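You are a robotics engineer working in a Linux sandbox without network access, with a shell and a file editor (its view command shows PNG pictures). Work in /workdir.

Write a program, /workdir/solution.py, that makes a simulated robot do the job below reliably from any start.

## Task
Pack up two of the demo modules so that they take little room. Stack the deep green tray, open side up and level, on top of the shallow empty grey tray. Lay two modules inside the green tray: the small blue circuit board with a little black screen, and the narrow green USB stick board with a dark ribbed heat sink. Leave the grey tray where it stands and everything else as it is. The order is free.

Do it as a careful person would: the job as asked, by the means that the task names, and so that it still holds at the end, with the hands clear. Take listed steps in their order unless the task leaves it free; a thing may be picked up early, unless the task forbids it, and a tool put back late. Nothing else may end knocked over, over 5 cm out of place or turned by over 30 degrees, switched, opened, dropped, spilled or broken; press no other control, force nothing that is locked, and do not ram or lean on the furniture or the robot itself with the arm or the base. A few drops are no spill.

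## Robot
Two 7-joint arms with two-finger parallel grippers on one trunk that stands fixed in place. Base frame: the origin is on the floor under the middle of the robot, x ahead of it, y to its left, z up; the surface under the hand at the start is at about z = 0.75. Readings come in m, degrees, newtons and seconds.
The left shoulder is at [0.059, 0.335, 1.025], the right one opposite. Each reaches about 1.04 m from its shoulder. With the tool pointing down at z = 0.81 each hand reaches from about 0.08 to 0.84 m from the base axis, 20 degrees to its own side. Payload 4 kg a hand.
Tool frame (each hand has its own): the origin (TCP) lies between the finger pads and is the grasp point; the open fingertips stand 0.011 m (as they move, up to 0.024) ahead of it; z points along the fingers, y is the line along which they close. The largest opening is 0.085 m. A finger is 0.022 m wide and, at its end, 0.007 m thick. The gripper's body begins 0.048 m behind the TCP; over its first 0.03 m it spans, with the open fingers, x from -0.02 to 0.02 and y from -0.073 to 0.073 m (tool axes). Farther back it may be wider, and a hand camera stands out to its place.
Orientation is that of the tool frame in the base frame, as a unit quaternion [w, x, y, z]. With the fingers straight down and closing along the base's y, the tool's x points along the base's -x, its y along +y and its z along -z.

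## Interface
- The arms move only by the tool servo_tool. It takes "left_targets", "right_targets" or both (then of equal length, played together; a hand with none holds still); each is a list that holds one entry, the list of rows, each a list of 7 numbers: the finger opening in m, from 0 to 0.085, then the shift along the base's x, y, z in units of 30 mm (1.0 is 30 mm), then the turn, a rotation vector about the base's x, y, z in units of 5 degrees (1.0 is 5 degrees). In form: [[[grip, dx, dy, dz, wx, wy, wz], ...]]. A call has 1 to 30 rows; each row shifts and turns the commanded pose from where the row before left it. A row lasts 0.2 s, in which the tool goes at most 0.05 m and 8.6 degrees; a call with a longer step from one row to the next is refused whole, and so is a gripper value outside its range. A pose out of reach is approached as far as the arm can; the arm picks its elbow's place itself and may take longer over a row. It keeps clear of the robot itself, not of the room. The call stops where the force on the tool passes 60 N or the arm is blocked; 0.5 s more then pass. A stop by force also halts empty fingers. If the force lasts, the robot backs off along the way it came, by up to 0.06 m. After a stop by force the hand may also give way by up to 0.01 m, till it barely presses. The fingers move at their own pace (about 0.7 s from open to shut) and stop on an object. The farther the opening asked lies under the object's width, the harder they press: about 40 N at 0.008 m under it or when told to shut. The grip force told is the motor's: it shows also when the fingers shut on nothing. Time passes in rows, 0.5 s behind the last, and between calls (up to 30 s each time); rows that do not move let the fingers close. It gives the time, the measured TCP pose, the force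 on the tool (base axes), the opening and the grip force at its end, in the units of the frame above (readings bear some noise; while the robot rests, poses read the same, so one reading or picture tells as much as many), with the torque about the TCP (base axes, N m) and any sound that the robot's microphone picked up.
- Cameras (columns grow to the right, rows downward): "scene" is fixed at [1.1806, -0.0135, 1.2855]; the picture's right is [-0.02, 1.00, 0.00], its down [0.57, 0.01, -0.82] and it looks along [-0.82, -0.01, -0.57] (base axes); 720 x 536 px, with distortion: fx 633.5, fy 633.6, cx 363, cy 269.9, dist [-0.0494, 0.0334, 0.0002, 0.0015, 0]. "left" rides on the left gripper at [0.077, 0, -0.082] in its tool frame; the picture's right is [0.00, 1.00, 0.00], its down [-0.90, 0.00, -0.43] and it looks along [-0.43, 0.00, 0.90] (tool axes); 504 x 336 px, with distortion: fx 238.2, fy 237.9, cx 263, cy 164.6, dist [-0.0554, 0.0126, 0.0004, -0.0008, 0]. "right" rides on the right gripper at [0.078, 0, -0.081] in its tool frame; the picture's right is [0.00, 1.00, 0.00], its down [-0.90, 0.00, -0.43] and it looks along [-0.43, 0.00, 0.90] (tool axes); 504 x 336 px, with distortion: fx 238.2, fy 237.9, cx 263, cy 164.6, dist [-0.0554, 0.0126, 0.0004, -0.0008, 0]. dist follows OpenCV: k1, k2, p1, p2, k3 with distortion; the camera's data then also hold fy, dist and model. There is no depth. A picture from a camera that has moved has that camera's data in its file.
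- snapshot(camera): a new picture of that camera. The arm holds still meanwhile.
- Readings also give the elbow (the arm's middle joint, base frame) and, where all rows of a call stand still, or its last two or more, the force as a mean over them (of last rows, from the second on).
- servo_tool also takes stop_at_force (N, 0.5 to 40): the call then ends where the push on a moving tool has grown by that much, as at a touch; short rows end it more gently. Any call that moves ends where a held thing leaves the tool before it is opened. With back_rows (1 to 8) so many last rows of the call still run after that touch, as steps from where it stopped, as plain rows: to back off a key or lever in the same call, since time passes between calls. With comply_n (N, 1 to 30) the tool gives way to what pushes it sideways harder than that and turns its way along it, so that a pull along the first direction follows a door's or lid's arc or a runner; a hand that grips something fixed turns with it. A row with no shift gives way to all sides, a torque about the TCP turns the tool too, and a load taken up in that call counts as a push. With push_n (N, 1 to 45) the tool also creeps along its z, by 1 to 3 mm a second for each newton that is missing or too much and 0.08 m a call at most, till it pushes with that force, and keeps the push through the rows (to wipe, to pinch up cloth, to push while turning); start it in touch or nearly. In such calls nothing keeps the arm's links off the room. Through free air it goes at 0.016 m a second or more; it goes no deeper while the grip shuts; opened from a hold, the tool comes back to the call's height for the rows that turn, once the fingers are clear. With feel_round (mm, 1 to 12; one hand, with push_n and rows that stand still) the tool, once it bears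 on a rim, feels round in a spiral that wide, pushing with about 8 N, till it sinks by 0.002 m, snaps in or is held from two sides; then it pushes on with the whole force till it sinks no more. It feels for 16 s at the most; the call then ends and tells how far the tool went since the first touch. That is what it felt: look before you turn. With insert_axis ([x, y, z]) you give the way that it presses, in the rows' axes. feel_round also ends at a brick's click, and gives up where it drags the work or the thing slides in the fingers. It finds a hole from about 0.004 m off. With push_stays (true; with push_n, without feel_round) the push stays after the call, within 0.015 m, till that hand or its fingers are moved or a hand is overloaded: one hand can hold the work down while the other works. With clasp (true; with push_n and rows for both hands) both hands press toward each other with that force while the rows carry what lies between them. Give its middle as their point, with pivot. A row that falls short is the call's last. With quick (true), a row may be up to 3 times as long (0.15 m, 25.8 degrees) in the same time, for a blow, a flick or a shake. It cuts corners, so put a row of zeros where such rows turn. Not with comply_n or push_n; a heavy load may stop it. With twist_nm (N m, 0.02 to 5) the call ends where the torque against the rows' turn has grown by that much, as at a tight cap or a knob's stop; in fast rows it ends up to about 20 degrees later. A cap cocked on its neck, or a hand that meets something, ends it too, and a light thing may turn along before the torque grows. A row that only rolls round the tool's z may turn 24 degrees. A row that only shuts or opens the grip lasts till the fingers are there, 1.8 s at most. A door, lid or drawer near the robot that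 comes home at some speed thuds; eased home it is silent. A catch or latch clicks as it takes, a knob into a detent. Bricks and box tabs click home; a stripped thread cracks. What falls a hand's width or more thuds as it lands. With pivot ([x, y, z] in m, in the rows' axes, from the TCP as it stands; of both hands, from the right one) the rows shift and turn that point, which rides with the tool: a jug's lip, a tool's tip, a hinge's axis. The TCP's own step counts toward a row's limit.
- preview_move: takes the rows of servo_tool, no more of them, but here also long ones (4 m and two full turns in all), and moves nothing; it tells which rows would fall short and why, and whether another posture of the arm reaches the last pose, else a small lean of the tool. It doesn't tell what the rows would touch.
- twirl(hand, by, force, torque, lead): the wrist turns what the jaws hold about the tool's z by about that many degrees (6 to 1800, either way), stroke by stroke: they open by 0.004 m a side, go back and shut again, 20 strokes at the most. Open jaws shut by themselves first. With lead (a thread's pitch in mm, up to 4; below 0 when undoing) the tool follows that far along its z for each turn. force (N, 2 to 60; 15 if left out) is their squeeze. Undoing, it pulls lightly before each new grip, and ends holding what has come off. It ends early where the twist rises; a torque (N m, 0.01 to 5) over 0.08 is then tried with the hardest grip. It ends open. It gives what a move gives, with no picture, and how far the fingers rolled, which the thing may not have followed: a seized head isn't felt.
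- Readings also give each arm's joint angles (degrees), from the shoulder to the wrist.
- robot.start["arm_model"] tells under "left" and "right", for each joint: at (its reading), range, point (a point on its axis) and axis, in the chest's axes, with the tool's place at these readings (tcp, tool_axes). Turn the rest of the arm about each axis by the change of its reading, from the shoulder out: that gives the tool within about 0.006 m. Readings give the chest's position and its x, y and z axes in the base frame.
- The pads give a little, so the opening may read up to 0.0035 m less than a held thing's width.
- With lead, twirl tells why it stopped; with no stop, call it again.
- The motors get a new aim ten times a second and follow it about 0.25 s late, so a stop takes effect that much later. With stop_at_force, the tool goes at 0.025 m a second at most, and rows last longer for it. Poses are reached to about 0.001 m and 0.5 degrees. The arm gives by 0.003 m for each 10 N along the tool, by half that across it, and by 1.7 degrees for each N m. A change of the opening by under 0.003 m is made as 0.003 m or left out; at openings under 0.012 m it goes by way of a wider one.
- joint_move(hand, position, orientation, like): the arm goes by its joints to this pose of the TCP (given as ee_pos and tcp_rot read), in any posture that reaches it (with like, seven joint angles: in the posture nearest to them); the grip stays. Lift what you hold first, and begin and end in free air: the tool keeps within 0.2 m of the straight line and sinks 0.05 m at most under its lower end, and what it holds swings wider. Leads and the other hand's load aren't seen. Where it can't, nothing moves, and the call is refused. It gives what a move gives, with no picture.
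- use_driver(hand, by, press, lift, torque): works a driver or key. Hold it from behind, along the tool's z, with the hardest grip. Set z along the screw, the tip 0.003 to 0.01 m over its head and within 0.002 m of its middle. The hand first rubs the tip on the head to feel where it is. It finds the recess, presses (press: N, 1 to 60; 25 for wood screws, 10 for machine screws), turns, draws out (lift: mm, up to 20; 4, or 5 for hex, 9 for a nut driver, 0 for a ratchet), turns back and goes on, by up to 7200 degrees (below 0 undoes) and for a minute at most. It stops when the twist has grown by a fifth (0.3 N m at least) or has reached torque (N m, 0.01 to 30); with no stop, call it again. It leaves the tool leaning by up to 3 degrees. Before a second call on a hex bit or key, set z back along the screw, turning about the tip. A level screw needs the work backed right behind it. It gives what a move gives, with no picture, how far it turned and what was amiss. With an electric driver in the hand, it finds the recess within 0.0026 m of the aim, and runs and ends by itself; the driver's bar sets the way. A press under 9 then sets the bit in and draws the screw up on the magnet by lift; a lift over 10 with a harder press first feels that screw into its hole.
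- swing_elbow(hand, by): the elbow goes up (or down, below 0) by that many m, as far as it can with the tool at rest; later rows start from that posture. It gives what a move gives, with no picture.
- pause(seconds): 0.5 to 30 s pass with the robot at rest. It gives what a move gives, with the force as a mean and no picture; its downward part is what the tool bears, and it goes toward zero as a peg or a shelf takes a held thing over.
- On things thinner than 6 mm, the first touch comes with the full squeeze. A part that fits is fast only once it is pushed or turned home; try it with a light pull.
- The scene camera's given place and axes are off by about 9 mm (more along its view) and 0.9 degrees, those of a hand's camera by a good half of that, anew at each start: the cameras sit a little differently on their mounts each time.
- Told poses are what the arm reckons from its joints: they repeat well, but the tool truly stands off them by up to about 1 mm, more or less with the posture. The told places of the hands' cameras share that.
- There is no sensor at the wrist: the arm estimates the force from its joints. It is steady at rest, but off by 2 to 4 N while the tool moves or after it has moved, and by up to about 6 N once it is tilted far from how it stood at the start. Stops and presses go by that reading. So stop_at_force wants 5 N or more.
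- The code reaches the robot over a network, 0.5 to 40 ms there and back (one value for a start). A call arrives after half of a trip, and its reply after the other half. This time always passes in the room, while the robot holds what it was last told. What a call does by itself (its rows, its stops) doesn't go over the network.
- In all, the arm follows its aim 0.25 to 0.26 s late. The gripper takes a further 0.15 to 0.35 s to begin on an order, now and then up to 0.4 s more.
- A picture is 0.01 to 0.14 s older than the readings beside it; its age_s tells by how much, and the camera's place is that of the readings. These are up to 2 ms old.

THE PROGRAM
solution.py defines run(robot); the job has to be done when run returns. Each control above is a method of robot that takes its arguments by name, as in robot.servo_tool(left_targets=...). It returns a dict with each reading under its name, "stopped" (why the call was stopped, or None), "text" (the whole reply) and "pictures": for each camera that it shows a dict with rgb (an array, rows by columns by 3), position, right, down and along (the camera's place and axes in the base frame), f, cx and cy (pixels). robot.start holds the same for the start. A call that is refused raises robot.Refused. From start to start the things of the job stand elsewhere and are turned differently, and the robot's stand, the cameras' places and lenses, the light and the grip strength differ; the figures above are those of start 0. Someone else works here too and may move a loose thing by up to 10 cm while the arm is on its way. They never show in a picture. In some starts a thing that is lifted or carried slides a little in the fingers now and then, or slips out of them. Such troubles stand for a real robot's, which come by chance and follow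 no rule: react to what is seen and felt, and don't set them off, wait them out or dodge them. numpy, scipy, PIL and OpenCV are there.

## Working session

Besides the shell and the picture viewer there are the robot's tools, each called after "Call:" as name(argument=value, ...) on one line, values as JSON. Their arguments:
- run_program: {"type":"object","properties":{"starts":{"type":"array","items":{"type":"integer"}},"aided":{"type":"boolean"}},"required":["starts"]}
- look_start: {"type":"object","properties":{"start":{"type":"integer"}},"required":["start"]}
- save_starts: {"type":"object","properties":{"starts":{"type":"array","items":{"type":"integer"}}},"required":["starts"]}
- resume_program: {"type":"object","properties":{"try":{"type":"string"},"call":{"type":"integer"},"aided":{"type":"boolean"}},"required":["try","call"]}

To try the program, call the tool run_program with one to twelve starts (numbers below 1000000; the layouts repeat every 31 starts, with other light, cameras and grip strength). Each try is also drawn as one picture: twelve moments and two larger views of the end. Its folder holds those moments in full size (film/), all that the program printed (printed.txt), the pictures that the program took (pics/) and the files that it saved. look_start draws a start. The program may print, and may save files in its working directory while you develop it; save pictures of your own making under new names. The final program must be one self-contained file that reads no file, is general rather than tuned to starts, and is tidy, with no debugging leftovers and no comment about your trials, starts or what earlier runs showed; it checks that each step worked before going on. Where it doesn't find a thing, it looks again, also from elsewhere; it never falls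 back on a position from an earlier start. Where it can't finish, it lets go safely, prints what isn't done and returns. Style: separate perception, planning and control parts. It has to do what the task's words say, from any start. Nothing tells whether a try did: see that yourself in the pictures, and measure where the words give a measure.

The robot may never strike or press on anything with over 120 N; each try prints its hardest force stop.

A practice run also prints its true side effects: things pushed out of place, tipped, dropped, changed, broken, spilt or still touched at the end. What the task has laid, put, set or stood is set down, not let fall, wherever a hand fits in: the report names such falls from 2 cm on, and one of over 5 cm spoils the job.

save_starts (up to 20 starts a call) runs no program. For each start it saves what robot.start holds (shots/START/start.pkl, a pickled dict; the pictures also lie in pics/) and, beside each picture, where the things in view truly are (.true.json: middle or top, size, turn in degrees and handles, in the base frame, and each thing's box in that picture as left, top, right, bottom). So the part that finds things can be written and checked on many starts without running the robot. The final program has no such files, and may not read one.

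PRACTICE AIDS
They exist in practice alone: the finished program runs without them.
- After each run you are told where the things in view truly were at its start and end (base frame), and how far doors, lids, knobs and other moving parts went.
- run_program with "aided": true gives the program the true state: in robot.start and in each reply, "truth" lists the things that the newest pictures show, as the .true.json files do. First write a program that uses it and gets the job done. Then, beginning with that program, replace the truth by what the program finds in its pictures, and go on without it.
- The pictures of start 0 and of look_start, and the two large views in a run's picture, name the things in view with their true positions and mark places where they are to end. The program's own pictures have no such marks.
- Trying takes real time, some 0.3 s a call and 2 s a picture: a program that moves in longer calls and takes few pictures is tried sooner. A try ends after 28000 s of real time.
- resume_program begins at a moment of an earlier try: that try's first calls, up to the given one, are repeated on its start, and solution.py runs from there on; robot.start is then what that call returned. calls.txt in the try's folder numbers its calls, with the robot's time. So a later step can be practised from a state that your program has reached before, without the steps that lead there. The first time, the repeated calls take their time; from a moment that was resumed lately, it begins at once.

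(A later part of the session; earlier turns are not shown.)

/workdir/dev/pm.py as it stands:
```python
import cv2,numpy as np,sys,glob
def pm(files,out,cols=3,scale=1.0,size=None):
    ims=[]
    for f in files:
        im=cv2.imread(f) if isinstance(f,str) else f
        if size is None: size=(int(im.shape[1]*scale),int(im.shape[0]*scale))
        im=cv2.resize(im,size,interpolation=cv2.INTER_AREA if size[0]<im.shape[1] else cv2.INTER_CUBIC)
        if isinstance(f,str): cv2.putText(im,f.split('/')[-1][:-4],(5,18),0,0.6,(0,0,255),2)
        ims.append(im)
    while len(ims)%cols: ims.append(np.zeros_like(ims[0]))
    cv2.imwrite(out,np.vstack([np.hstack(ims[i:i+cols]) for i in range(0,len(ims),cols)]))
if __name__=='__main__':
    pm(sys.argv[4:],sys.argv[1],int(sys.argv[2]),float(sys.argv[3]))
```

View /workdir/dev/m1.png

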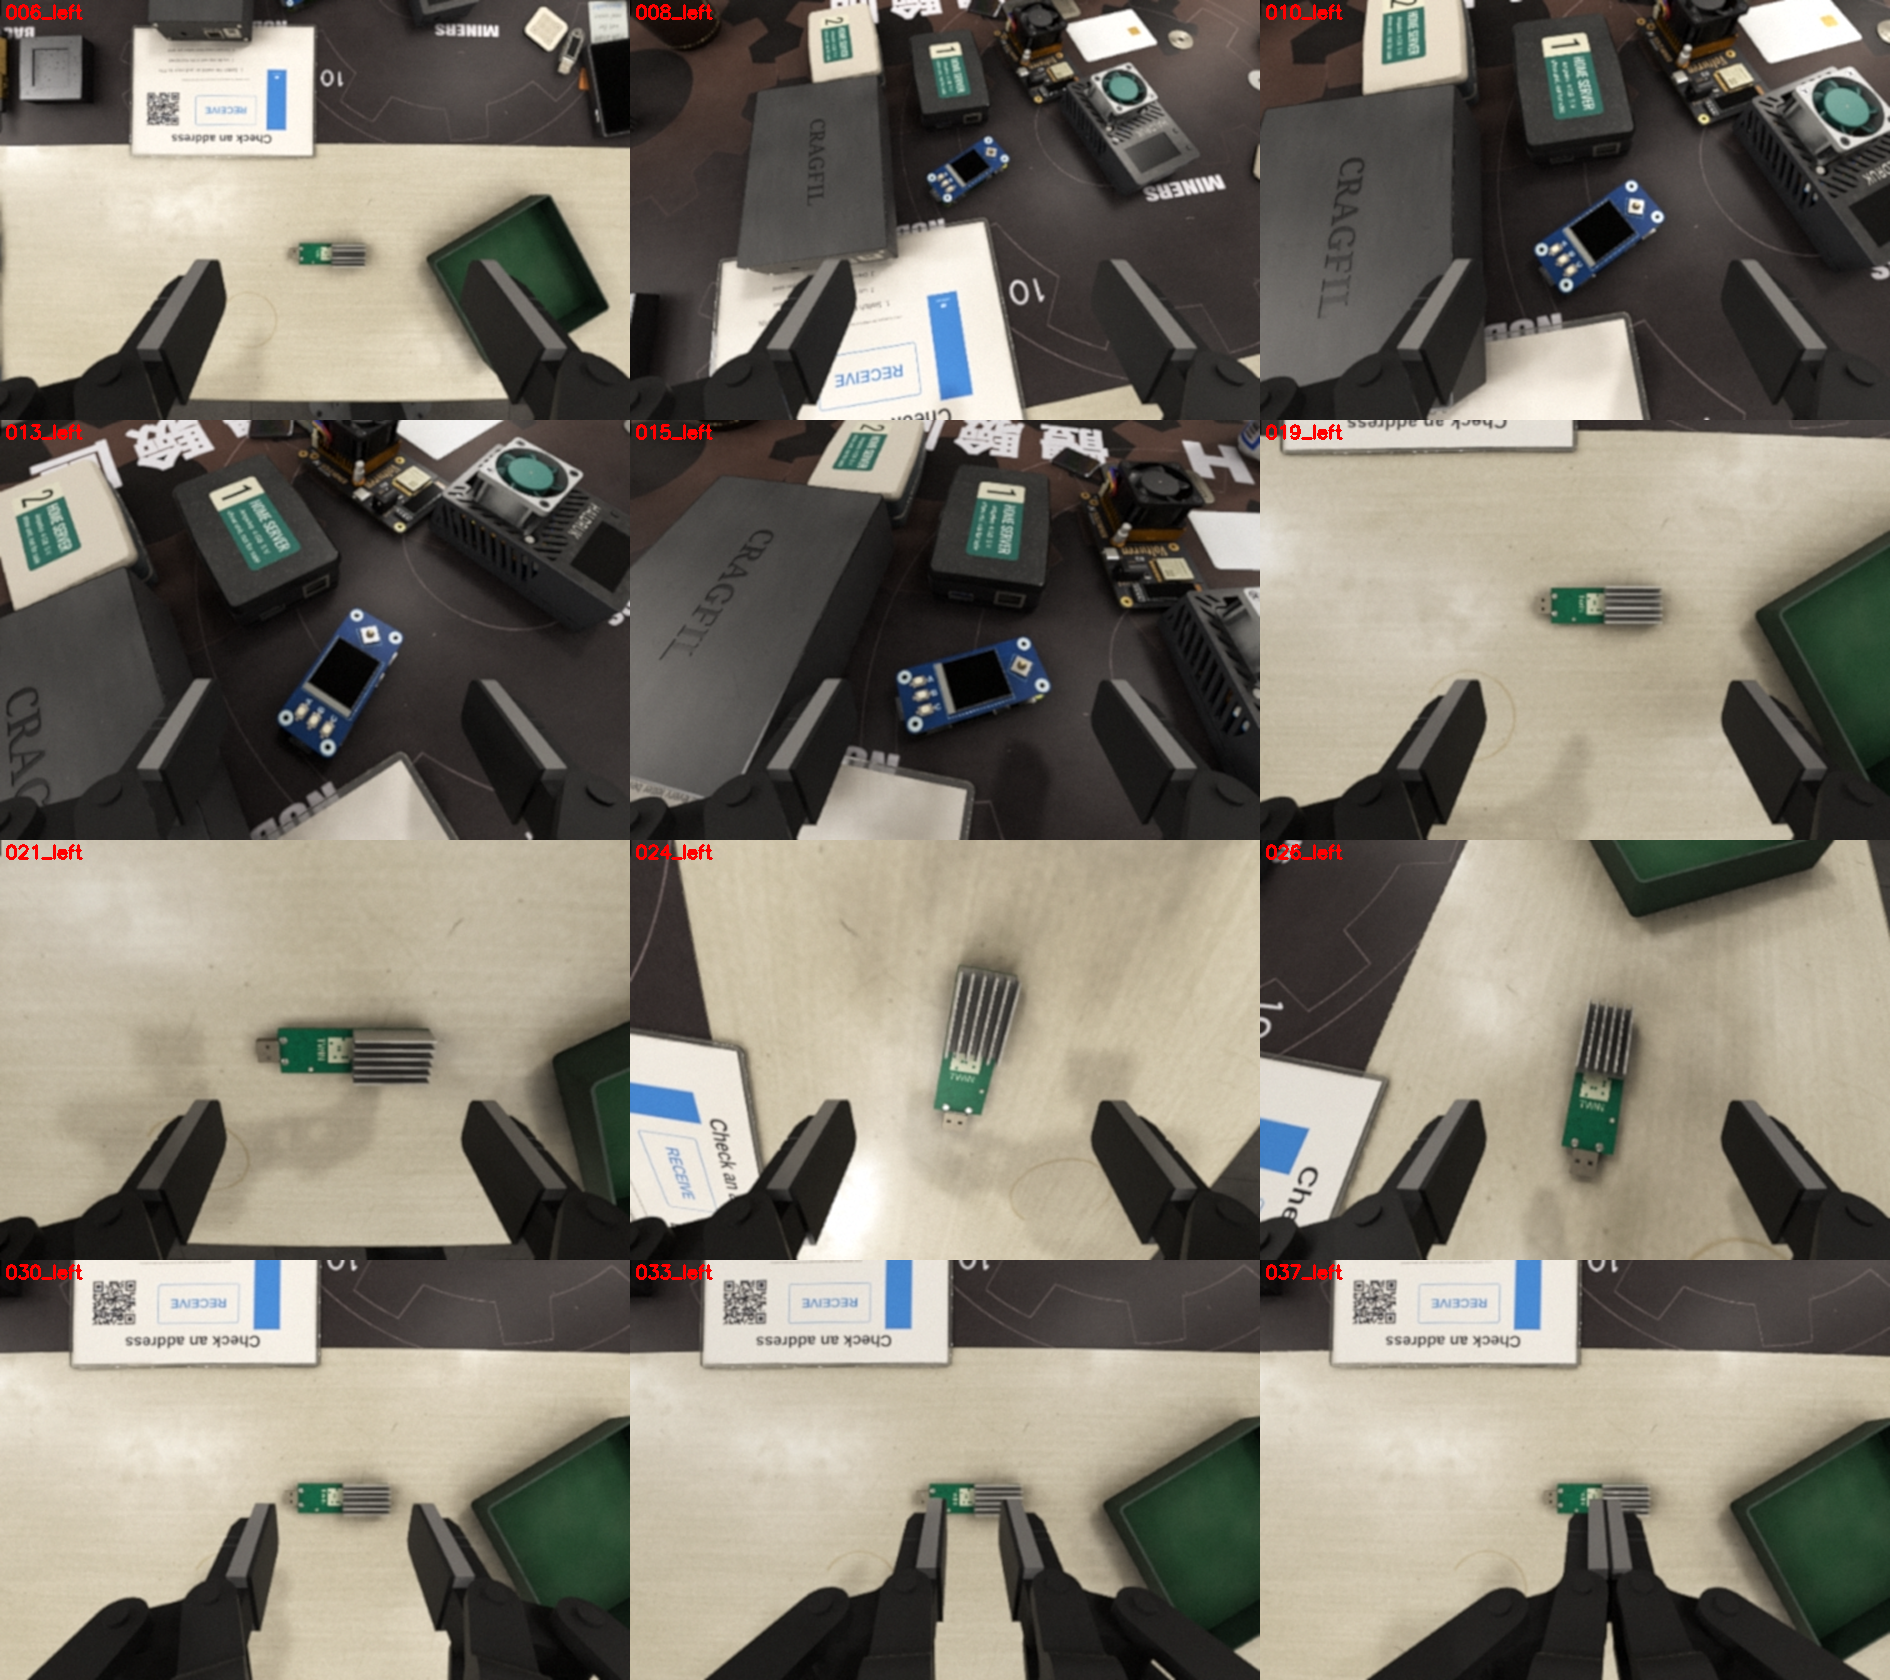

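```bash
cd /workdir; cat > dev/exlib.py <<'E'
import numpy as np, pickle, time
from scipy.spatial.transform import Rotation as Rot
def R_of(q): return Rot.from_quat([q[1],q[2],q[3],q[0]]).as_matrix()
def tool(head,tilt):
    h=np.radians(head); t=np.radians(tilt)
    u=np.array([np.cos(h),np.sin(h),0]); z=np.sin(t)*u-np.cos(t)*np.array([0,0,1.]); x=np.cos(t)*u+np.sin(t)*np.array([0,0,1.])
    return np.column_stack([x,np.cross(z,x),z])
def tip(w): return 0.011+np.sqrt(0.0575**2-(w/2-0.0057)**2)-0.044
def at(corner,head,tilt,w):
    R=tool(head,tilt)
    return np.array(corner)-R@np.array([-0.011*min(1,tilt/45),0,tip(w)])+[0,0,0.011*np.sin(np.radians(tilt))*(1-min(1,tilt/45))],R
class A:
    def __init__(s,robot,h):
        s.robot=robot; s.h=h; s.r=robot.start; s.p=np.array(s.r[h+'_ee_pos']); s.R=R_of(s.r[h+'_tcp_rot']); s.g=0.085; s.log=[]; s.v=False
    def show(s,tag=''):
        r=s.r;h=s.h; print(tag,'t',r['t'],r[h+'_ee_pos'],'F',r[h+'_ft_force'],'T',r[h+'_torque'],'open',r[h+'_opening'],r[h+'_finger_force'],r['stopped'],[l for l in r['text'].split('\n') if not l.startswith(('left_','right_','t:','chest','left joints','right joints','truth'))])
    def move(s,p,R=None,g=None,step=0.04,**k):
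        if R is None: R=s.R
        if g is not None: s.g=g
        rv=Rot.from_matrix(R@s.R.T).as_rotvec(degrees=True); d=np.array(p)-s.p
        n=int(min(30,max(1,np.ceil(np.linalg.norm(d)/step),np.ceil(np.linalg.norm(rv)/8))))
        rows=[[float(x) for x in [s.g,*(d/n/0.03),*(rv/n/5)]]]*n
        s.r=r=s.robot.servo_tool(**{s.h+'_targets':[rows]},**k)
        s.p=np.array(p,float); s.R=R
        m=np.array(r[s.h+'_ee_pos'])
        if r['stopped'] or np.linalg.norm(m-s.p)>0.004:
            s.show('SHORT %s'%(m-s.p).round(4)); s.p=m; s.R=R_of(r[s.h+'_tcp_rot'])
        elif s.v: s.show('ok %s'%(m-s.p).round(4))
        return r
    def grip(s,g,n=5):
        s.g=g; s.r=s.robot.servo_tool(**{s.h+'_targets':[[[g,0,0,0,0,0,0]]*n]})
    def snap(s,c=None):
        r=s.robot.snapshot(camera=c or s.h); r['read']=s.r; s.log.append(r); s.tr=r.get('truth'); return r
    def T(s,name):
        for t in (s.r.get('truth') or []):
            if t['name']==name and 'centre' in t: return t
    def flip(s):
        s.move(s.p,tool(-90,0)); s.move(s.p,tool(0,0))
def brief(t): return None if t is None else (t['centre'],t['yaw'],t['tilt'],t['foot_top_z'])
E
cat dev/exlib.py > solution.py; cat >> solution.py <<'E'
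def run(robot):
    a=A(robot,'right'); a.flip()
    B='blue signer board'
    for mis,tilt in [(0,40),(20,40),(-35,40),(50,40),(-60,40),(70,40),(45,25)]:
        t=a.T(B); c=np.array(t['centre']); y=(t['yaw']+90)%180-90
        head=y+mis
        if abs(head-15)>90: head-=180*np.sign(head-15)
        al=np.radians(abs(mis)); w=min(0.085,(0.029+0.034*np.sin(al))/np.cos(al)+0.012)
        p,R=at([c[0],c[1],0.754],head,tilt,0.029)
        a.move(p+[0,0,0.06],R,w); a.move(p,R,step=0.015,stop_at_force=10)
        a.grip(0.02,7); print('mis',mis,'head',head,'w',round(w,3),'before',brief(t),'closed',brief(a.T(B))); a.show()
        a.move(p+[0,0,0.03],step=0.01); print('   lifted',brief(a.T(B)),a.r['right_opening']); 
        if mis in (0,50): a.snap()
        p2,R2=at([0.77,-0.04,0.754],15,tilt,0.029)
        a.move(p2+[0,0,0.03],R2,step=0.02); print('   carried',brief(a.T(B)),a.r['right_opening'])
        a.move(p2,step=0.01,stop_at_force=8); a.grip(0.05); a.move(p2+[0,0,0.06]); print('   put',brief(a.T(B)))
    pickle.dump(a.log,open('log.pkl','wb'))
E
```

```text
(no output)
```

Call:
run_program(starts=[3], aided=true)

```text
start 3: the program ran to its end; ended at 128 s after 60 calls; force stops 0; side effects: none; picture: runs/005_start3/film.png
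truly, at the start (base frame, m): green dice tray middle [0.612, 0.006, 0.764], turned 79.0 degrees; grey plate tray middle [0.497, -0.218, 0.756], turned -120.0 degrees; blue signer board middle [0.76, 0.024, 0.759], turned 84.0 degrees; green dice tray top [0.612, 0.006, 0.752], turned 169.0 degrees; green stick miner middle [0.619, 0.208, 0.758], turned 0.0 degrees; round power plug middle [0.809, -0.235, 0.755], turned 90.0 degrees; black touchscreen wallet middle [0.816, -0.137, 0.756], turned -169.0 degrees; orange opening pick middle [0.827, -0.104, 0.751], turned 176.0 degrees
truly, at the end (base frame, m): green dice tray middle [0.612, 0.006, 0.764], turned 79.0 degrees; grey plate tray middle [0.497, -0.218, 0.756], turned -120.0 degrees; blue signer board middle [0.809, -0.008, 0.759], turned 29.0 degrees; green dice tray top [0.612, 0.006, 0.752], turned 169.0 degrees; green stick miner middle [0.619, 0.208, 0.758], turned 0.0 degrees; grey signer memory card middle [0.784, -0.021, 0.755], turned -61.0 degrees; signer select button middle [0.829, 0.004, 0.769], slid to -0.0 (shut 0.0, open 0.0); touchscreen wallet side button middle [0.781, -0.107, 0.757], slid to -0.0 (shut 0.0, open 0.0); orange opening pick middle [0.827, -0.104, 0.751], turned 176.0 degrees; clear usb dongle middle [0.858, -0.077, 0.755], turned 68.0 degrees; black touchscreen wallet middle [0.816, -0.137, 0.756], turned -169.0 degrees; oblong blank backup plate middle [0.883, -0.048, 0.753], turned 143.0 degrees; handwritten note card middle [0.895, -0.129, 0.751], turned -176.0 degrees; round power plug middle [0.809, -0.235, 0.755], turned 90.0 degrees; cased miner middle [0.94, 0.088, 0.772], turned -165.0 degrees; wallet on key middle [0.969, -0.129, 0.766], slid to -0.0 (shut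 0.0, open 0.001)
truly, parts that move: cased miner fan turns from 0 (shut) to 360 (open) degrees: 0 at the start, 0 to 0 on the way, 0 at the end; wallet on key slides from 0 (shut) to 1 (open) mm: -0 at the start, -0 to -0 on the way, -0 at the end; wallet ok key slides from 0 (shut) to 1 (open) mm: -0 at the start, -0 to -0 on the way, -0 at the end; signer b key slides from 0 (shut) to 0 (open) mm: -0 at the start, -0 to -0 on the way, -0 at the end; signer a key slides from 0 (shut) to 0 (open) mm: -0 at the start, -0 to -0 on the way, -0 at the end; signer c key slides from 0 (shut) to 0 (open) mm: -0 at the start, -0 to -0 on the way, -0 at the end; signer select button slides from 0 (shut) to 0 (open) mm: -0 at the start, -0 to -0 on the way, -0 at the end; cased miner reset button slides from 0 (shut) to 1 (open) mm: -0 at the start, -0 to -0 on the way, -0 at the end
closed ([0.794, -0.039, 0.759], 6.0, 0, [0.751, 0.767])
 t 87.0 [0.7849, -0.0357, 0.835] F [1.2, 0.4, -1.2] T [-0.03, -0.02, 0.28] open 0.0199 0.1 None []
   lifted ([0.794, -0.039, 0.759], 6.0, 0, [0.751, 0.767]) 0.0199
   carried ([0.794, -0.039, 0.759], 6.0, 0, [0.751, 0.767]) 0.0199
SHORT [ 0.0009 -0.0003  0.0107] t 93.3 [0.7633, -0.0423, 0.79] F [0.9, -0.8, -0.8] T [0.24, -0.16, 0.22] open 0.0199 0.0 stopped in row 4 (right hand): the force on the tool changed by as much as was asked; the commanded pose now lies on the row's line, as far along as the tool got ["stopped in row 4 (right hand): the force on the tool changed by as much as was asked; the commanded pose now lies on the row's line, as far along as the tool got"]
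   put ([0.794, -0.044, 0.759], 10.0, 0, [0.751, 0.767])
mis 70 head 80.0 w 0.085 before ([0.794, -0.044, 0.759], 10.0, 0, [0.751, 0.767]) closed ([0.812, -0.014, 0.759], 35.0, 0, [0.751, 0.767])
 t 104.4 [0.7915, -0.0525, 0.7791] F [1.4, -0.9, 2.2] T [-0.12, 0.04, 0.11] open 0.0199 0.3 None []
   lifted ([0.812, -0.014, 0.759], 35.0, 0, [0.751, 0.767]) 0.0199
   carried ([0.812, -0.014, 0.759], 35.0, 0, [0.751, 0.767]) 0.0199
   put ([0.812, -0.014, 0.759], 35.0, 0, [0.751, 0.767])
SHORT [-0.0061 -0.0029 -0.0007] t 115.9 [0.8051, -0.0214, 0.8395] F [1.2, -1.2, -0.1] T [0.1, 0.02, 0.14] open 0.0852 0.0 None ['right hand out of reach, approached as far as the arm can: row 9 (row 9: joint 4 at its end (1 is at the shoulder); short by 0.005 m and 5.0 degrees)']
SHORT [-0.007  -0.0019  0.0439] t 117.3 [0.8042, -0.0204, 0.8241] F [0.7, 0.1, -0.2] T [-0.07, 0.01, 0.0] open 0.0852 0.1 None ['right hand out of reach, approached as far as the arm can: row 2 (row 2: joint 4 at its end (1 is at the shoulder); short by 0.015 m and 1.0 degrees)']
mis 45 head 80.0 w 0.085 before ([0.812, -0.014, 0.759], 35.0, 0, [0.751, 0.767]) closed ([0.812, -0.014, 0.759], 35.0, 0, [0.751, 0.767])
 t 120.2 [0.8047, -0.021, 0.8246] F [0.2, -0.1, -0.4] T [-0.03, -0.04, -0.03] open 0.0199 0.1 None []
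SHORT [-0.0048 -0.0021  0.0068] t 121.2 [0.8064, -0.0206, 0.817] F [0.1, -1.1, -0.7] T [0.18, 0.0, 0.09] open 0.0199 0.1 None ['right hand out of reach, approached as far as the arm can: row 2 (row 2: joint 4 at its end (1 is at the shoulder); short by 0.008 m and 0.0 degrees)']
   lifted ([0.812, -0.014, 0.759], 35.0, 0, [0.751, 0.767]) 0.0199
   carried ([0.812, -0.014, 0.759], 35.0, 0, [0.751, 0.767]) 0.0199
   put ([0.809, -0.008, 0.759], 29.0, 0, [0.751, 0.767])
```

```bash
cd /workdir; head -36 runs/005_start3/printed.txt | cut -c1-260
```

```text
SHORT [-0.2675 -0.2413  0.1815] t 4.6 [0.4917, -0.2251, 1.0208] F [2.0, -0.7, -1.4] T [-0.02, 0.18, 0.08] open 0.0413 0.1 None ['right hand out of reach, approached as far as the arm can: row 1 (row 1: joint 6, 7 at its end (1 is at the shoulder); short by 0.0
mis 0 head 84.0 w 0.041 before ([0.76, 0.024, 0.759], 84.0, 0, [0.751, 0.767]) closed ([0.76, 0.024, 0.759], 84.0, 0, [0.751, 0.767])
 t 24.9 [0.759, 0.0152, 0.7807] F [0.7, -2.8, 0.5] T [0.14, -0.04, 0.01] open 0.0283 30.9 None []
   lifted ([0.76, 0.024, 0.789], 84.0, 0, [0.781, 0.797]) 0.0283
   carried ([0.771, -0.041, 0.788], 15.0, 0, [0.78, 0.796]) 0.0283
   put ([0.77, -0.04, 0.759], 15.0, 2, [0.75, 0.768])
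mis 20 head 35.0 w 0.055 before ([0.77, -0.04, 0.759], 15.0, 2, [0.75, 0.768]) closed ([0.772, -0.041, 0.759], 27.0, 0, [0.751, 0.767])
 t 41.5 [0.7643, -0.0456, 0.7819] F [2.4, -0.9, 1.8] T [0.18, -0.03, 0.28] open 0.0304 27.4 None []
   lifted ([0.771, -0.041, 0.787], 27.0, 0, [0.779, 0.795]) 0.0304
   carried ([0.771, -0.042, 0.787], 7.0, 0, [0.778, 0.795]) 0.0304
   put ([0.772, -0.042, 0.759], 8.0, 2, [0.75, 0.768])
mis -35 head -27.0 w 0.071 before ([0.772, -0.042, 0.759], 8.0, 2, [0.75, 0.768]) closed ([0.769, -0.042, 0.758], -15.0, 1, [0.75, 0.767])
 t 57.6 [0.7634, -0.0392, 0.7816] F [-2.7, -0.5, 1.1] T [0.07, -0.12, 0.26] open 0.0316 29.7 None []
   lifted ([0.77, -0.043, 0.788], -19.0, 1, [0.779, 0.796]) 0.03
   carried ([0.768, -0.041, 0.787], 22.0, 1, [0.779, 0.796]) 0.03
   put ([0.768, -0.042, 0.759], 22.0, 2, [0.75, 0.768])
mis 50 head 72.0 w 0.085 before ([0.768, -0.042, 0.759], 22.0, 2, [0.75, 0.768]) closed ([0.779, -0.022, 0.759], 62.0, 2, [0.751, 0.768])
 t 72.3 [0.7654, -0.0501, 0.7807] F [1.7, -1.5, -1.6] T [0.18, 0.06, 0.06] open 0.0304 27.3 stopped in row 3 (right hand): the held thing left the tool; the commanded pose is now the measured one ['stopped in row 3 (right hand): the held thing left the tool; t
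   lifted ([0.779, -0.021, 0.79], 62.0, 2, [0.781, 0.798]) 0.0304
   carried ([0.794, -0.039, 0.789], 5.0, 2, [0.78, 0.798]) 0.0304
   put ([0.794, -0.039, 0.759], 6.0, 0, [0.751, 0.767])
SHORT [-0.0046 -0.0031  0.0014] t 83.5 [0.7848, -0.0358, 0.8407] F [1.8, 1.2, -2.1] T [-0.19, -0.08, 0.12] open 0.0852 0.0 None ['right hand out of reach, approached as far as the arm can: row 9 (row 9: joint 4 at its end (1 is at the shoulder); short by 0.004
SHORT [-0.0044 -0.0031  0.0557] t 84.3 [0.785, -0.0358, 0.835] F [1.2, 0.3, -1.2] T [-0.02, -0.02, 0.28] open 0.0852 0.0 None ['right hand out of reach, approached as far as the arm can: row 1 (row 1: joint 4 at its end (1 is at the shoulder); short by 0.006 m
mis -60 head -54.0 w 0.085 before ([0.794, -0.039, 0.759], 6.0, 0, [0.751, 0.767]) closed ([0.794, -0.039, 0.759], 6.0, 0, [0.751, 0.767])
 t 87.0 [0.7849, -0.0357, 0.835] F [1.2, 0.4, -1.2] T [-0.03, -0.02, 0.28] open 0.0199 0.1 None []
   lifted ([0.794, -0.039, 0.759], 6.0, 0, [0.751, 0.767]) 0.0199
   carried ([0.794, -0.039, 0.759], 6.0, 0, [0.751, 0.767]) 0.0199
SHORT [ 0.0009 -0.0003  0.0107] t 93.3 [0.7633, -0.0423, 0.79] F [0.9, -0.8, -0.8] T [0.24, -0.16, 0.22] open 0.0199 0.0 stopped in row 4 (right hand): the force on the tool changed by as much as was asked; the commanded pose now lies on the row's line, as far
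   put ([0.794, -0.044, 0.759], 10.0, 0, [0.751, 0.767])
mis 70 head 80.0 w 0.085 before ([0.794, -0.044, 0.759], 10.0, 0, [0.751, 0.767]) closed ([0.812, -0.014, 0.759], 35.0, 0, [0.751, 0.767])
 t 104.4 [0.7915, -0.0525, 0.7791] F [1.4, -0.9, 2.2] T [-0.12, 0.04, 0.11] open 0.0199 0.3 None []
   lifted ([0.812, -0.014, 0.759], 35.0, 0, [0.751, 0.767]) 0.0199
   carried ([0.812, -0.014, 0.759], 35.0, 0, [0.751, 0.767]) 0.0199
   put ([0.812, -0.014, 0.759], 35.0, 0, [0.751, 0.767])
SHORT [-0.0061 -0.0029 -0.0007] t 115.9 [0.8051, -0.0214, 0.8395] F [1.2, -1.2, -0.1] T [0.1, 0.02, 0.14] open 0.0852 0.0 None ['right hand out of reach, approached as far as the arm can: row 9 (row 9: joint 4 at its end (1 is at the shoulder); short by 0.005 
SHORT [-0.007  -0.0019  0.0439] t 117.3 [0.8042, -0.0204, 0.8241] F [0.7, 0.1, -0.2] T [-0.07, 0.01, 0.0] open 0.0852 0.1 None ['right hand out of reach, approached as far as the arm can: row 2 (row 2: joint 4 at its end (1 is at the shoulder); short by 0.015 
```

```bash
cd /workdir; sed -i 's/s.move(s.p,tool(-90,0)); s.move(s.p,tool(0,0))/s.move(s.p,tool(-90 if s.h=="left" else 90,0)); s.move(s.p,tool(0,0))/' dev/exlib.py; cat dev/exlib.py > solution.py; cat >> solution.py <<'E'
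def run(robot):
    l=A(robot,'left'); l.flip(); a=A(robot,'right'); a.flip()
    S='green stick miner'; G='green dice tray'; Y='grey plate tray'
    l.snap()
    l.move([0.55,0.15,0.95],tool(0,15)); l.snap()
    c=np.array(l.T(S)['centre']); g=np.array(l.T(G)['centre']); gy=(l.T(G)['yaw']+45)%90-45
    p,R=at([c[0],c[1]-0.02,0.753],-90,0,0.026)
    l.move(p+[0,0,0.05],R,0.045); l.snap(); l.move(p,step=0.015,stop_at_force=10); l.snap(); l.grip(0.016,6); l.show('stick'); l.snap()
    l.move(p+[0,0,0.045],step=0.015); print(brief(l.T(S)))
    u=np.array([np.cos(np.radians(gy)),np.sin(np.radians(gy)),0]); v=np.array([-u[1],u[0],0])
    q=g+0.03*u-0.02*v
    p,R=at([q[0],q[1],0.7555],gy-90,0,0.026)
    l.move(p+[0,0,0.045],R,step=0.025); l.snap(); l.v=True; l.move(p-[0,0,0.003],step=0.01,stop_at_force=6); print(brief(l.T(S))); l.grip(0.036); l.snap(); l.move(p+[0,0,0.08]); l.snap(); print(brief(l.T(S)),brief(l.T(G)))
    l.move([0.45,0.3,0.98],tool(0,0))
    a.v=True
    a.move([0.55,-0.1,0.95],tool(0,15)); a.snap()
    y=np.array(a.T(Y)['centre']); yy=(a.T(Y)['yaw']+45)%90-45
    q=g-0.0735*v
    p,R=at([q[0],q[1],0.757],gy,0,0.003)
    a.move(p+[0,0,0.05],R,0.025); a.snap(); a.move(p,step=0.015,stop_at_force=10); a.snap(); a.grip(0.0,6); a.show('tray'); print(brief(a.T(G)))
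    a.move(p+[0,0,0.03],step=0.01); a.snap(); print(brief(a.T(G))); a.r=robot.pause(seconds=2); a.show(); print(brief(a.T(G)))
    v=np.array([-np.sin(np.radians(yy)),np.cos(np.radians(yy)),0])
    q=y-0.0735*v
    p,R=at([q[0],q[1],0.769],yy,0,0.003)
    a.move(p+[0,0,0.018],R,step=0.02); a.snap(); a.snap('scene'); print(brief(a.T(G)),brief(a.T(S)))
    for dz in [0.004,0.002,0,-0.002,-0.004]:
        a.move(p+[0,0,dz],step=0.01); print(dz,brief(a.T(G)))
    a.move(p); a.grip(0.025); print(brief(a.T(G))); a.move(p+[0,0,0.06]); print(brief(a.T(G)),brief(a.T(Y))); a.move([0.5,-0.2,0.95],tool(0,15)); a.snap(); a.snap('scene')
    pickle.dump(a.log+l.log,open('log.pkl','wb'))
E
```

```text
(no output)
```

Call:
run_program(starts=[3], aided=true)

```text
start 3: the program ran to its end; ended at 59 s after 46 calls; force stops 0; side effects: none; picture: runs/006_start3/film.png
truly, at the start (base frame, m): green dice tray middle [0.612, 0.006, 0.764], turned 79.0 degrees; grey plate tray middle [0.497, -0.218, 0.756], turned -120.0 degrees; blue signer board middle [0.76, 0.024, 0.759], turned 84.0 degrees; green dice tray top [0.612, 0.006, 0.752], turned 169.0 degrees; green stick miner middle [0.619, 0.208, 0.758], turned 0.0 degrees; round power plug middle [0.809, -0.235, 0.755], turned 90.0 degrees; black touchscreen wallet middle [0.816, -0.137, 0.756], turned -169.0 degrees; orange opening pick middle [0.827, -0.104, 0.751], turned 176.0 degrees
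truly, at the end (base frame, m): green dice tray middle [0.497, -0.219, 0.776], turned 60.0 degrees; blue signer board middle [0.76, 0.024, 0.759], turned 84.0 degrees; green dice tray top [0.497, -0.219, 0.764], turned 150.0 degrees; green stick miner middle [0.518, -0.23, 0.772], turned -29.0 degrees; touchscreen wallet side button middle [0.781, -0.107, 0.757], slid to -0.0 (shut 0.0, open 0.0); round power plug middle [0.809, -0.235, 0.755], turned 90.0 degrees; black touchscreen wallet middle [0.816, -0.137, 0.756], turned -169.0 degrees; grey signer memory card middle [0.757, -0.004, 0.755], turned -6.0 degrees; orange opening pick middle [0.827, -0.104, 0.751], turned 176.0 degrees; laminated guide board middle [0.807, 0.33, 0.752], turned 180.0 degrees; clear usb dongle middle [0.858, -0.077, 0.755], turned 68.0 degrees; white charging plug middle [0.811, -0.435, 0.754], turned 90.0 degrees; handwritten note card middle [0.895, -0.129, 0.751], turned -176.0 degrees
truly, parts that move: cased miner fan turns from 0 (shut) to 360 (open) degrees: 0 at the start, 0 to 0 on the way, 0 at the end; wallet on key slides from 0 (shut) to 1 (open) mm: -0 at the start, -0 to -0 on the way, -0 at the end; wallet ok key slides from 0 (shut) to 1 (open) mm: -0 at the start, -0 to -0 on the way, -0 at the end; signer select button slides from 0 (shut) to 0 (open) mm: -0 at the start, -0 to -0 on the way, -0 at the end; touchscreen wallet side button slides from 0 (shut) to 0 (open) mm: -0 at the start, -0 to -0 on the way, -0 at the end; signer a key slides from 0 (shut) to 0 (open) mm: -0 at the start, -0 to -0 on the way, -0 at the end; signer b key slides from 0 (shut) to 0 (open) mm: -0 at the start, -0 to -0 on the way, -0 at the end; signer c key slides from 0 (shut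) to 0 (open) mm: -0 at the start, -0 to -0 on the way, -0 at the end
.0991, 0.9502] F [0.7, -0.7, -0.1] T [-0.01, -0.05, 0.08] open 0.0852 0.1 None []
ok [ 0.0007  0.0005 -0.0007] t 36.6 [0.5987, -0.0656, 0.8306] F [1.3, 1.8, 0.6] T [-0.4, -0.05, 0.05] open 0.0248 0.0 None []
ok [-0.0005  0.0001 -0.0001] t 39.2 [0.5975, -0.066, 0.7812] F [1.1, -0.2, 0.2] T [-0.09, 0.13, 0.15] open 0.0248 0.1 None []
tray t 41.6 [0.5975, -0.0659, 0.7814] F [1.5, -0.8, -1.9] T [0.03, 0.13, -0.01] open 0.0019 26.2 None []
([0.612, 0.007, 0.764], 79.0, 0, [0.75, 0.778])
ok [ 0.      0.     -0.0007] t 42.9 [0.598, -0.0661, 0.8106] F [-0.3, 0.6, -3.4] T [-0.3, -0.12, -0.12] open 0.0019 25.3 None []
([0.612, 0.007, 0.793], 79.0, 0, [0.779, 0.808])
 t 45.5 [0.598, -0.0661, 0.811] F [0.4, 0.3, -3.6] T [-0.25, -0.04, -0.13] open 0.0019 25.5 None []
([0.612, 0.007, 0.793], 79.0, 0, [0.779, 0.808])
ok [-0.0006  0.0002 -0.0004] t 48.6 [0.4596, -0.2815, 0.8109] F [0.6, 1.0, -1.0] T [-0.21, 0.05, -0.01] open 0.0019 26.9 None []
([0.497, -0.217, 0.789], 60.0, 1, [0.773, 0.805]) ([0.518, -0.228, 0.785], -29.0, 89, [0.776, 0.794])
ok [0.     0.0003 0.0006] t 49.6 [0.4603, -0.2814, 0.7979] F [0.8, 0.5, -0.4] T [-0.02, -0.16, 0.06] open 0.0019 25.7 None []
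0.004 ([0.497, -0.217, 0.777], 60.0, 1, [0.762, 0.792])
ok [0.     0.0004 0.0022] t 50.3 [0.4603, -0.2813, 0.7975] F [-1.0, 0.2, 5.1] T [-0.11, -0.3, 0.12] open 0.0019 26.4 None []
0.002 ([0.498, -0.217, 0.776], 60.0, 1, [0.762, 0.791])
ok [0.     0.0003 0.0035] t 51.0 [0.4603, -0.2814, 0.7968] F [-1.5, -0.5, 6.6] T [-0.01, -0.4, 0.13] open 0.0019 26.2 None []
0 ([0.498, -0.217, 0.776], 60.0, 1, [0.762, 0.791])
SHORT [0.0001 0.0002 0.0053] t 51.8 [0.4604, -0.2815, 0.7966] F [-2.3, -1.0, 9.9] T [0.05, -0.37, 0.13] open 0.0019 25.8 None []
-0.002 ([0.498, -0.217, 0.777], 60.0, 1, [0.761, 0.792])
SHORT [ 0.0001 -0.0005  0.0063] t 52.5 [0.4604, -0.2822, 0.7956] F [-5.1, -2.2, 23.6] T [0.37, -0.26, 0.14] open 0.0024 26.4 None []
-0.004 ([0.498, -0.218, 0.779], 60.0, 3, [0.76, 0.797])
ok [ 0.     -0.0012  0.0011] t 53.2 [0.4603, -0.2829, 0.7944] F [-6.2, -4.3, 26.7] T [0.36, -0.2, 0.15] open 0.0032 27.2 None []
([0.497, -0.219, 0.776], 60.0, 0, [0.762, 0.79])
SHORT [ 0.0001  0.0002 -0.0119] t 57.5 [0.4604, -0.2815, 0.8414] F [0.1, 0.0, -1.0] T [-0.11, -0.06, -0.08] open 0.0248 0.0 None []
([0.497, -0.219, 0.776], 60.0, 0, [0.762, 0.79]) ([0.497, -0.218, 0.756], -119.0, 0, [0.75, 0.762])
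ok [-0.0009  0.0003  0.0002] t 59.1 [0.4991, -0.1997, 0.9502] F [1.9, 0.9, -0.8] T [-0.16, -0.04, -0.02] open 0.0248 0.2 None []
```

```bash
cd /workdir; head -12 runs/006_start3/printed.txt | cut -c1-260; python3 dev/pm.py dev/m1.png 4 0.95 $(ls runs/006_start3/pics/*.png | tail -n +4 | head -16)
```

```text
stick t 21.6 [0.618, 0.1882, 0.778] F [0.9, -0.3, -0.7] T [0.04, 0.17, 0.11] open 0.0248 31.0 None []
([0.618, 0.208, 0.803], 0.0, 90, [0.795, 0.812])
ok [-0.0004  0.0006  0.0035] t 27.7 [0.6372, -0.0188, 0.78] F [-0.1, 0.0, 3.6] T [0.22, 0.01, 0.09] open 0.0248 31.2 None []
([0.641, 0.0, 0.761], -11.0, 90, [0.752, 0.769])
ok [-0.0009  0.0005  0.0006] t 30.8 [0.6367, -0.0189, 0.8601] F [0.3, -1.1, -0.7] T [0.2, 0.13, -0.04] open 0.0355 0.0 None []
([0.635, 0.002, 0.76], -11.0, 90, [0.752, 0.769]) ([0.612, 0.006, 0.764], 79.0, 0, [0.75, 0.778])
ok [-0.0007  0.0013  0.0014] t 34.0 [0.4493, 0.3013, 0.9814] F [0.4, 0.6, 0.0] T [-0.05, -0.02, 0.02] open 0.0355 0.0 None []
ok [0.0004 0.0009 0.0002] t 35.3 [0.5504, -0.0991, 0.9502] F [0.7, -0.7, -0.1] T [-0.01, -0.05, 0.08] open 0.0852 0.1 None []
ok [ 0.0007  0.0005 -0.0007] t 36.6 [0.5987, -0.0656, 0.8306] F [1.3, 1.8, 0.6] T [-0.4, -0.05, 0.05] open 0.0248 0.0 None []
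ok [-0.0005  0.0001 -0.0001] t 39.2 [0.5975, -0.066, 0.7812] F [1.1, -0.2, 0.2] T [-0.09, 0.13, 0.15] open 0.0248 0.1 None []
tray t 41.6 [0.5975, -0.0659, 0.7814] F [1.5, -0.8, -1.9] T [0.03, 0.13, -0.01] open 0.0019 26.2 None []
([0.612, 0.007, 0.764], 79.0, 0, [0.75, 0.778])
```

View /workdir/dev/m1.png

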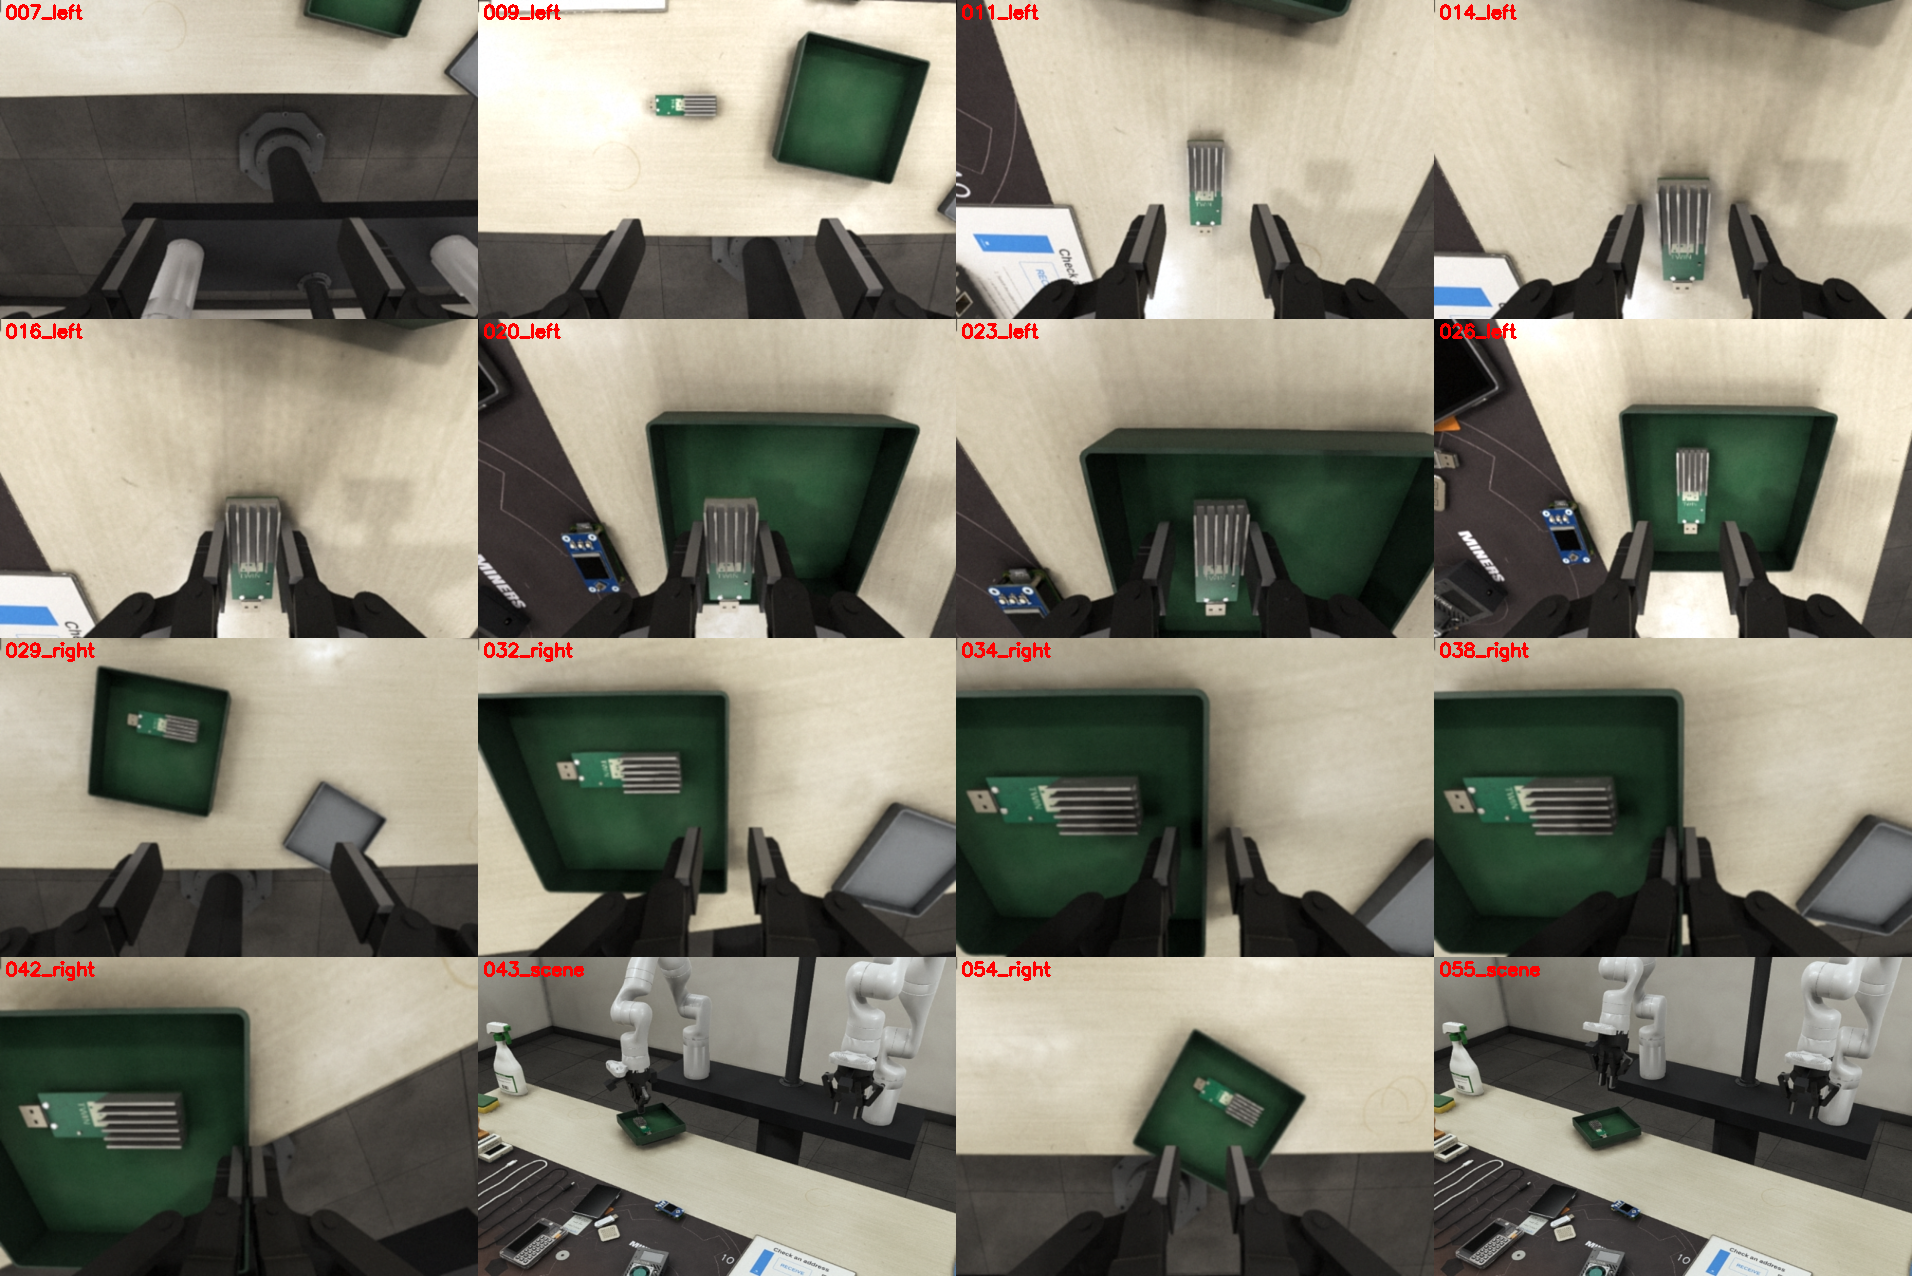

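```bash
cd /workdir; cat > dev/collect.py <<'E'
import numpy as np, pickle
from collections import namedtuple
from scipy.spatial.transform import Rotation as Rot
UP=np.array([0,0,1.])
def R_of(q): return Rot.from_quat([q[1],q[2],q[3],q[0]]).as_matrix()
def tool(head,tilt):
    h=np.radians(head); t=np.radians(tilt)
    u=np.array([np.cos(h),np.sin(h),0]); z=np.sin(t)*u-np.cos(t)*UP; x=np.cos(t)*u+np.sin(t)*UP
    return np.column_stack([x,np.cross(z,x),z])
def wrap(a,p=360): return (a+p/2)%p-p/2
class Arm:
    def __init__(s,robot,h,log):
        s.robot=robot; s.h=h; s.r=r=robot.start; s.p=np.array(r[h+'_ee_pos']); s.R=R_of(r[h+'_tcp_rot']); s.g=0.085; s.log=log
        m=r['arm_model'][h]; s.sh=np.array(m['point'][1])+r['chest position']; s.sign=np.sign(m['axis'][6][2])
    def radial(s,p): return np.degrees(np.arctan2(p[1]-s.sh[1],p[0]-s.sh[0]))
    def over(s,p,R): return np.linalg.norm(p-0.3095*R[:,2]-s.sh)-0.722
    def go(s,p,head,tilt,g=None):
        if g is not None: s.g=g
        y=s.R[:,1]; h0=np.degrees(np.arctan2(y[0],-y[1])); t0=np.degrees(np.arctan2(s.R[2,0],-s.R[2,2]))
        guess=s.radial(s.p)+s.sign*s.r[s.h+'_joint angles'][6]
        h0=guess+wrap(h0-guess); h1=s.radial(p)+wrap(head-s.radial(p))
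        n=int(max(1,np.ceil(np.linalg.norm(p-s.p)/0.035),np.ceil(np.hypot(h1-h0,tilt-t0)/7.5)))
        rows=[]; P,RR=s.p,s.R
        for k in range(1,n+1):
            f=k/n; q=s.p+(p-s.p)*f; R=tool(h0+(h1-h0)*f,t0+(tilt-t0)*f)
            w=q-0.3095*R[:,2]-s.sh; lim=np.sqrt(0.724**2-w[2]**2); d=np.hypot(*w[:2])
            if d>lim: q=q-np.r_[w[:2]/d*(d-lim),0]
            rows.append([float(x) for x in [s.g,*((q-P)/0.03),*(Rot.from_matrix(R@RR.T).as_rotvec(degrees=True)/5)]]); P,RR=q,R
        for i in range(0,n,30):
            s.r=r=s.robot.servo_tool(**{s.h+'_targets':[rows[i:i+30]]})
        s.p,s.R=P,RR
        m=np.array(r[s.h+'_ee_pos']); Rm=R_of(r[s.h+'_tcp_rot'])
        if r['stopped'] or np.linalg.norm(m-s.p)>0.004 or 'out of reach' in r['text']:
            print('SHORT',s.h,p.round(3),head,tilt,(m-s.p).round(3),r[s.h+'_joint angles'],[l for l in r['text'].split('\n') if 'row' in l]); s.p=m; s.R=Rm
    def look(s,T,H=0.22,aim=0.15,head=None):
        if head is None: head=s.radial(T)
        for tilt in range(20,62,3):
            R=tool(head,tilt); ray=R@(np.array([-0.43,0,0.9])-aim*np.array([-0.9,0,-0.43]))
            p=T+ray/ray[2]*H-R@[0.077,0,-0.082]
            if s.over(p,R)<-0.03: break
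        return p,head,tilt
    def snap(s,tag,c=None):
        r=s.robot.snapshot(camera=c or s.h)
        s.log.append(dict(tag=tag,cam=c or s.h,pic=r['pictures'][c or s.h],truth=r['truth'],read={k:v for k,v in s.r.items() if k.startswith(s.h) or k=='t'})); return r
def run(robot):
    log=[]; T={}
    def upd(r,tag=''):
        for t in r.get('truth') or []:
            if 'centre' in t:
                if t['name'] in T and np.linalg.norm(np.array(T[t['name']]['centre'])-t['centre'])>0.004: print('MOVED',tag,t['name'],T[t['name']]['centre'],T[t['name']]['yaw'],t['centre'],t['yaw'])
                T[t['name']]=t
    upd(robot.start)
    arms=[Arm(robot,h,log) for h in ('left','right')]
    for c in ('left','right','scene'):
        log.append(dict(tag='start',cam=c,pic=robot.start['pictures'][c],truth=robot.start['truth'],read={k:v for k,v in robot.start.items() if k.startswith(c) or k=='t'}))
    def park(a): a.go(a.sh+[0.36,0.08*np.sign(a.sh[1]),0.02],0,10)
    for a in arms: park(a)
    cur=None
    for name,tag in [('grey plate tray','grey'),('green dice tray','green'),('green stick miner','stick'),('blue signer board','board')]:
        c=np.array(T[name]['centre']); a=min(arms,key=lambda a:np.linalg.norm(a.sh-c))
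        if cur is not None and cur is not a: park(cur)
        cur=a
        p,h,t=a.look(c,0.22 if tag=='board' else 0.25); a.go(p,h,t,0.085); upd(a.snap(tag+' look'),tag+' look')
        if tag=='board':
            u=np.array([np.cos(np.radians(h)),np.sin(np.radians(h)),0]); v=np.cross(UP,u)
            for d in [0.035*v,-0.03*u,-0.035*v,0.03*u]:
                a.go(p+d,h,t); upd(a.snap('stereo'),'stereo')
        c=np.array(T[name]['centre'])
        h=a.radial(c)+np.random.uniform(-25,25)
        for t in range(0,55,5):
            R=tool(h,t); p=c+[0,0,0.06 if tag!='board' else 0.07]-0.02*R[:,2]
            if a.over(p,R)<0: break
        a.go(p,h,t,np.random.choice([0.025,0.045,0.06])); upd(a.snap(tag+' near'),tag+' near')
        a.go(a.p+[0,0,0.0],h,t)
        print(tag,a.h,a.r['t'],a.r[a.h+'_joint angles'],a.r[a.h+'_elbow'])
    park(cur); upd(cur.snap('end','scene'),'end')
    pickle.dump(log,open('log.pkl','wb'))
E
cp dev/collect.py solution.py
```

```text
(no output)
```

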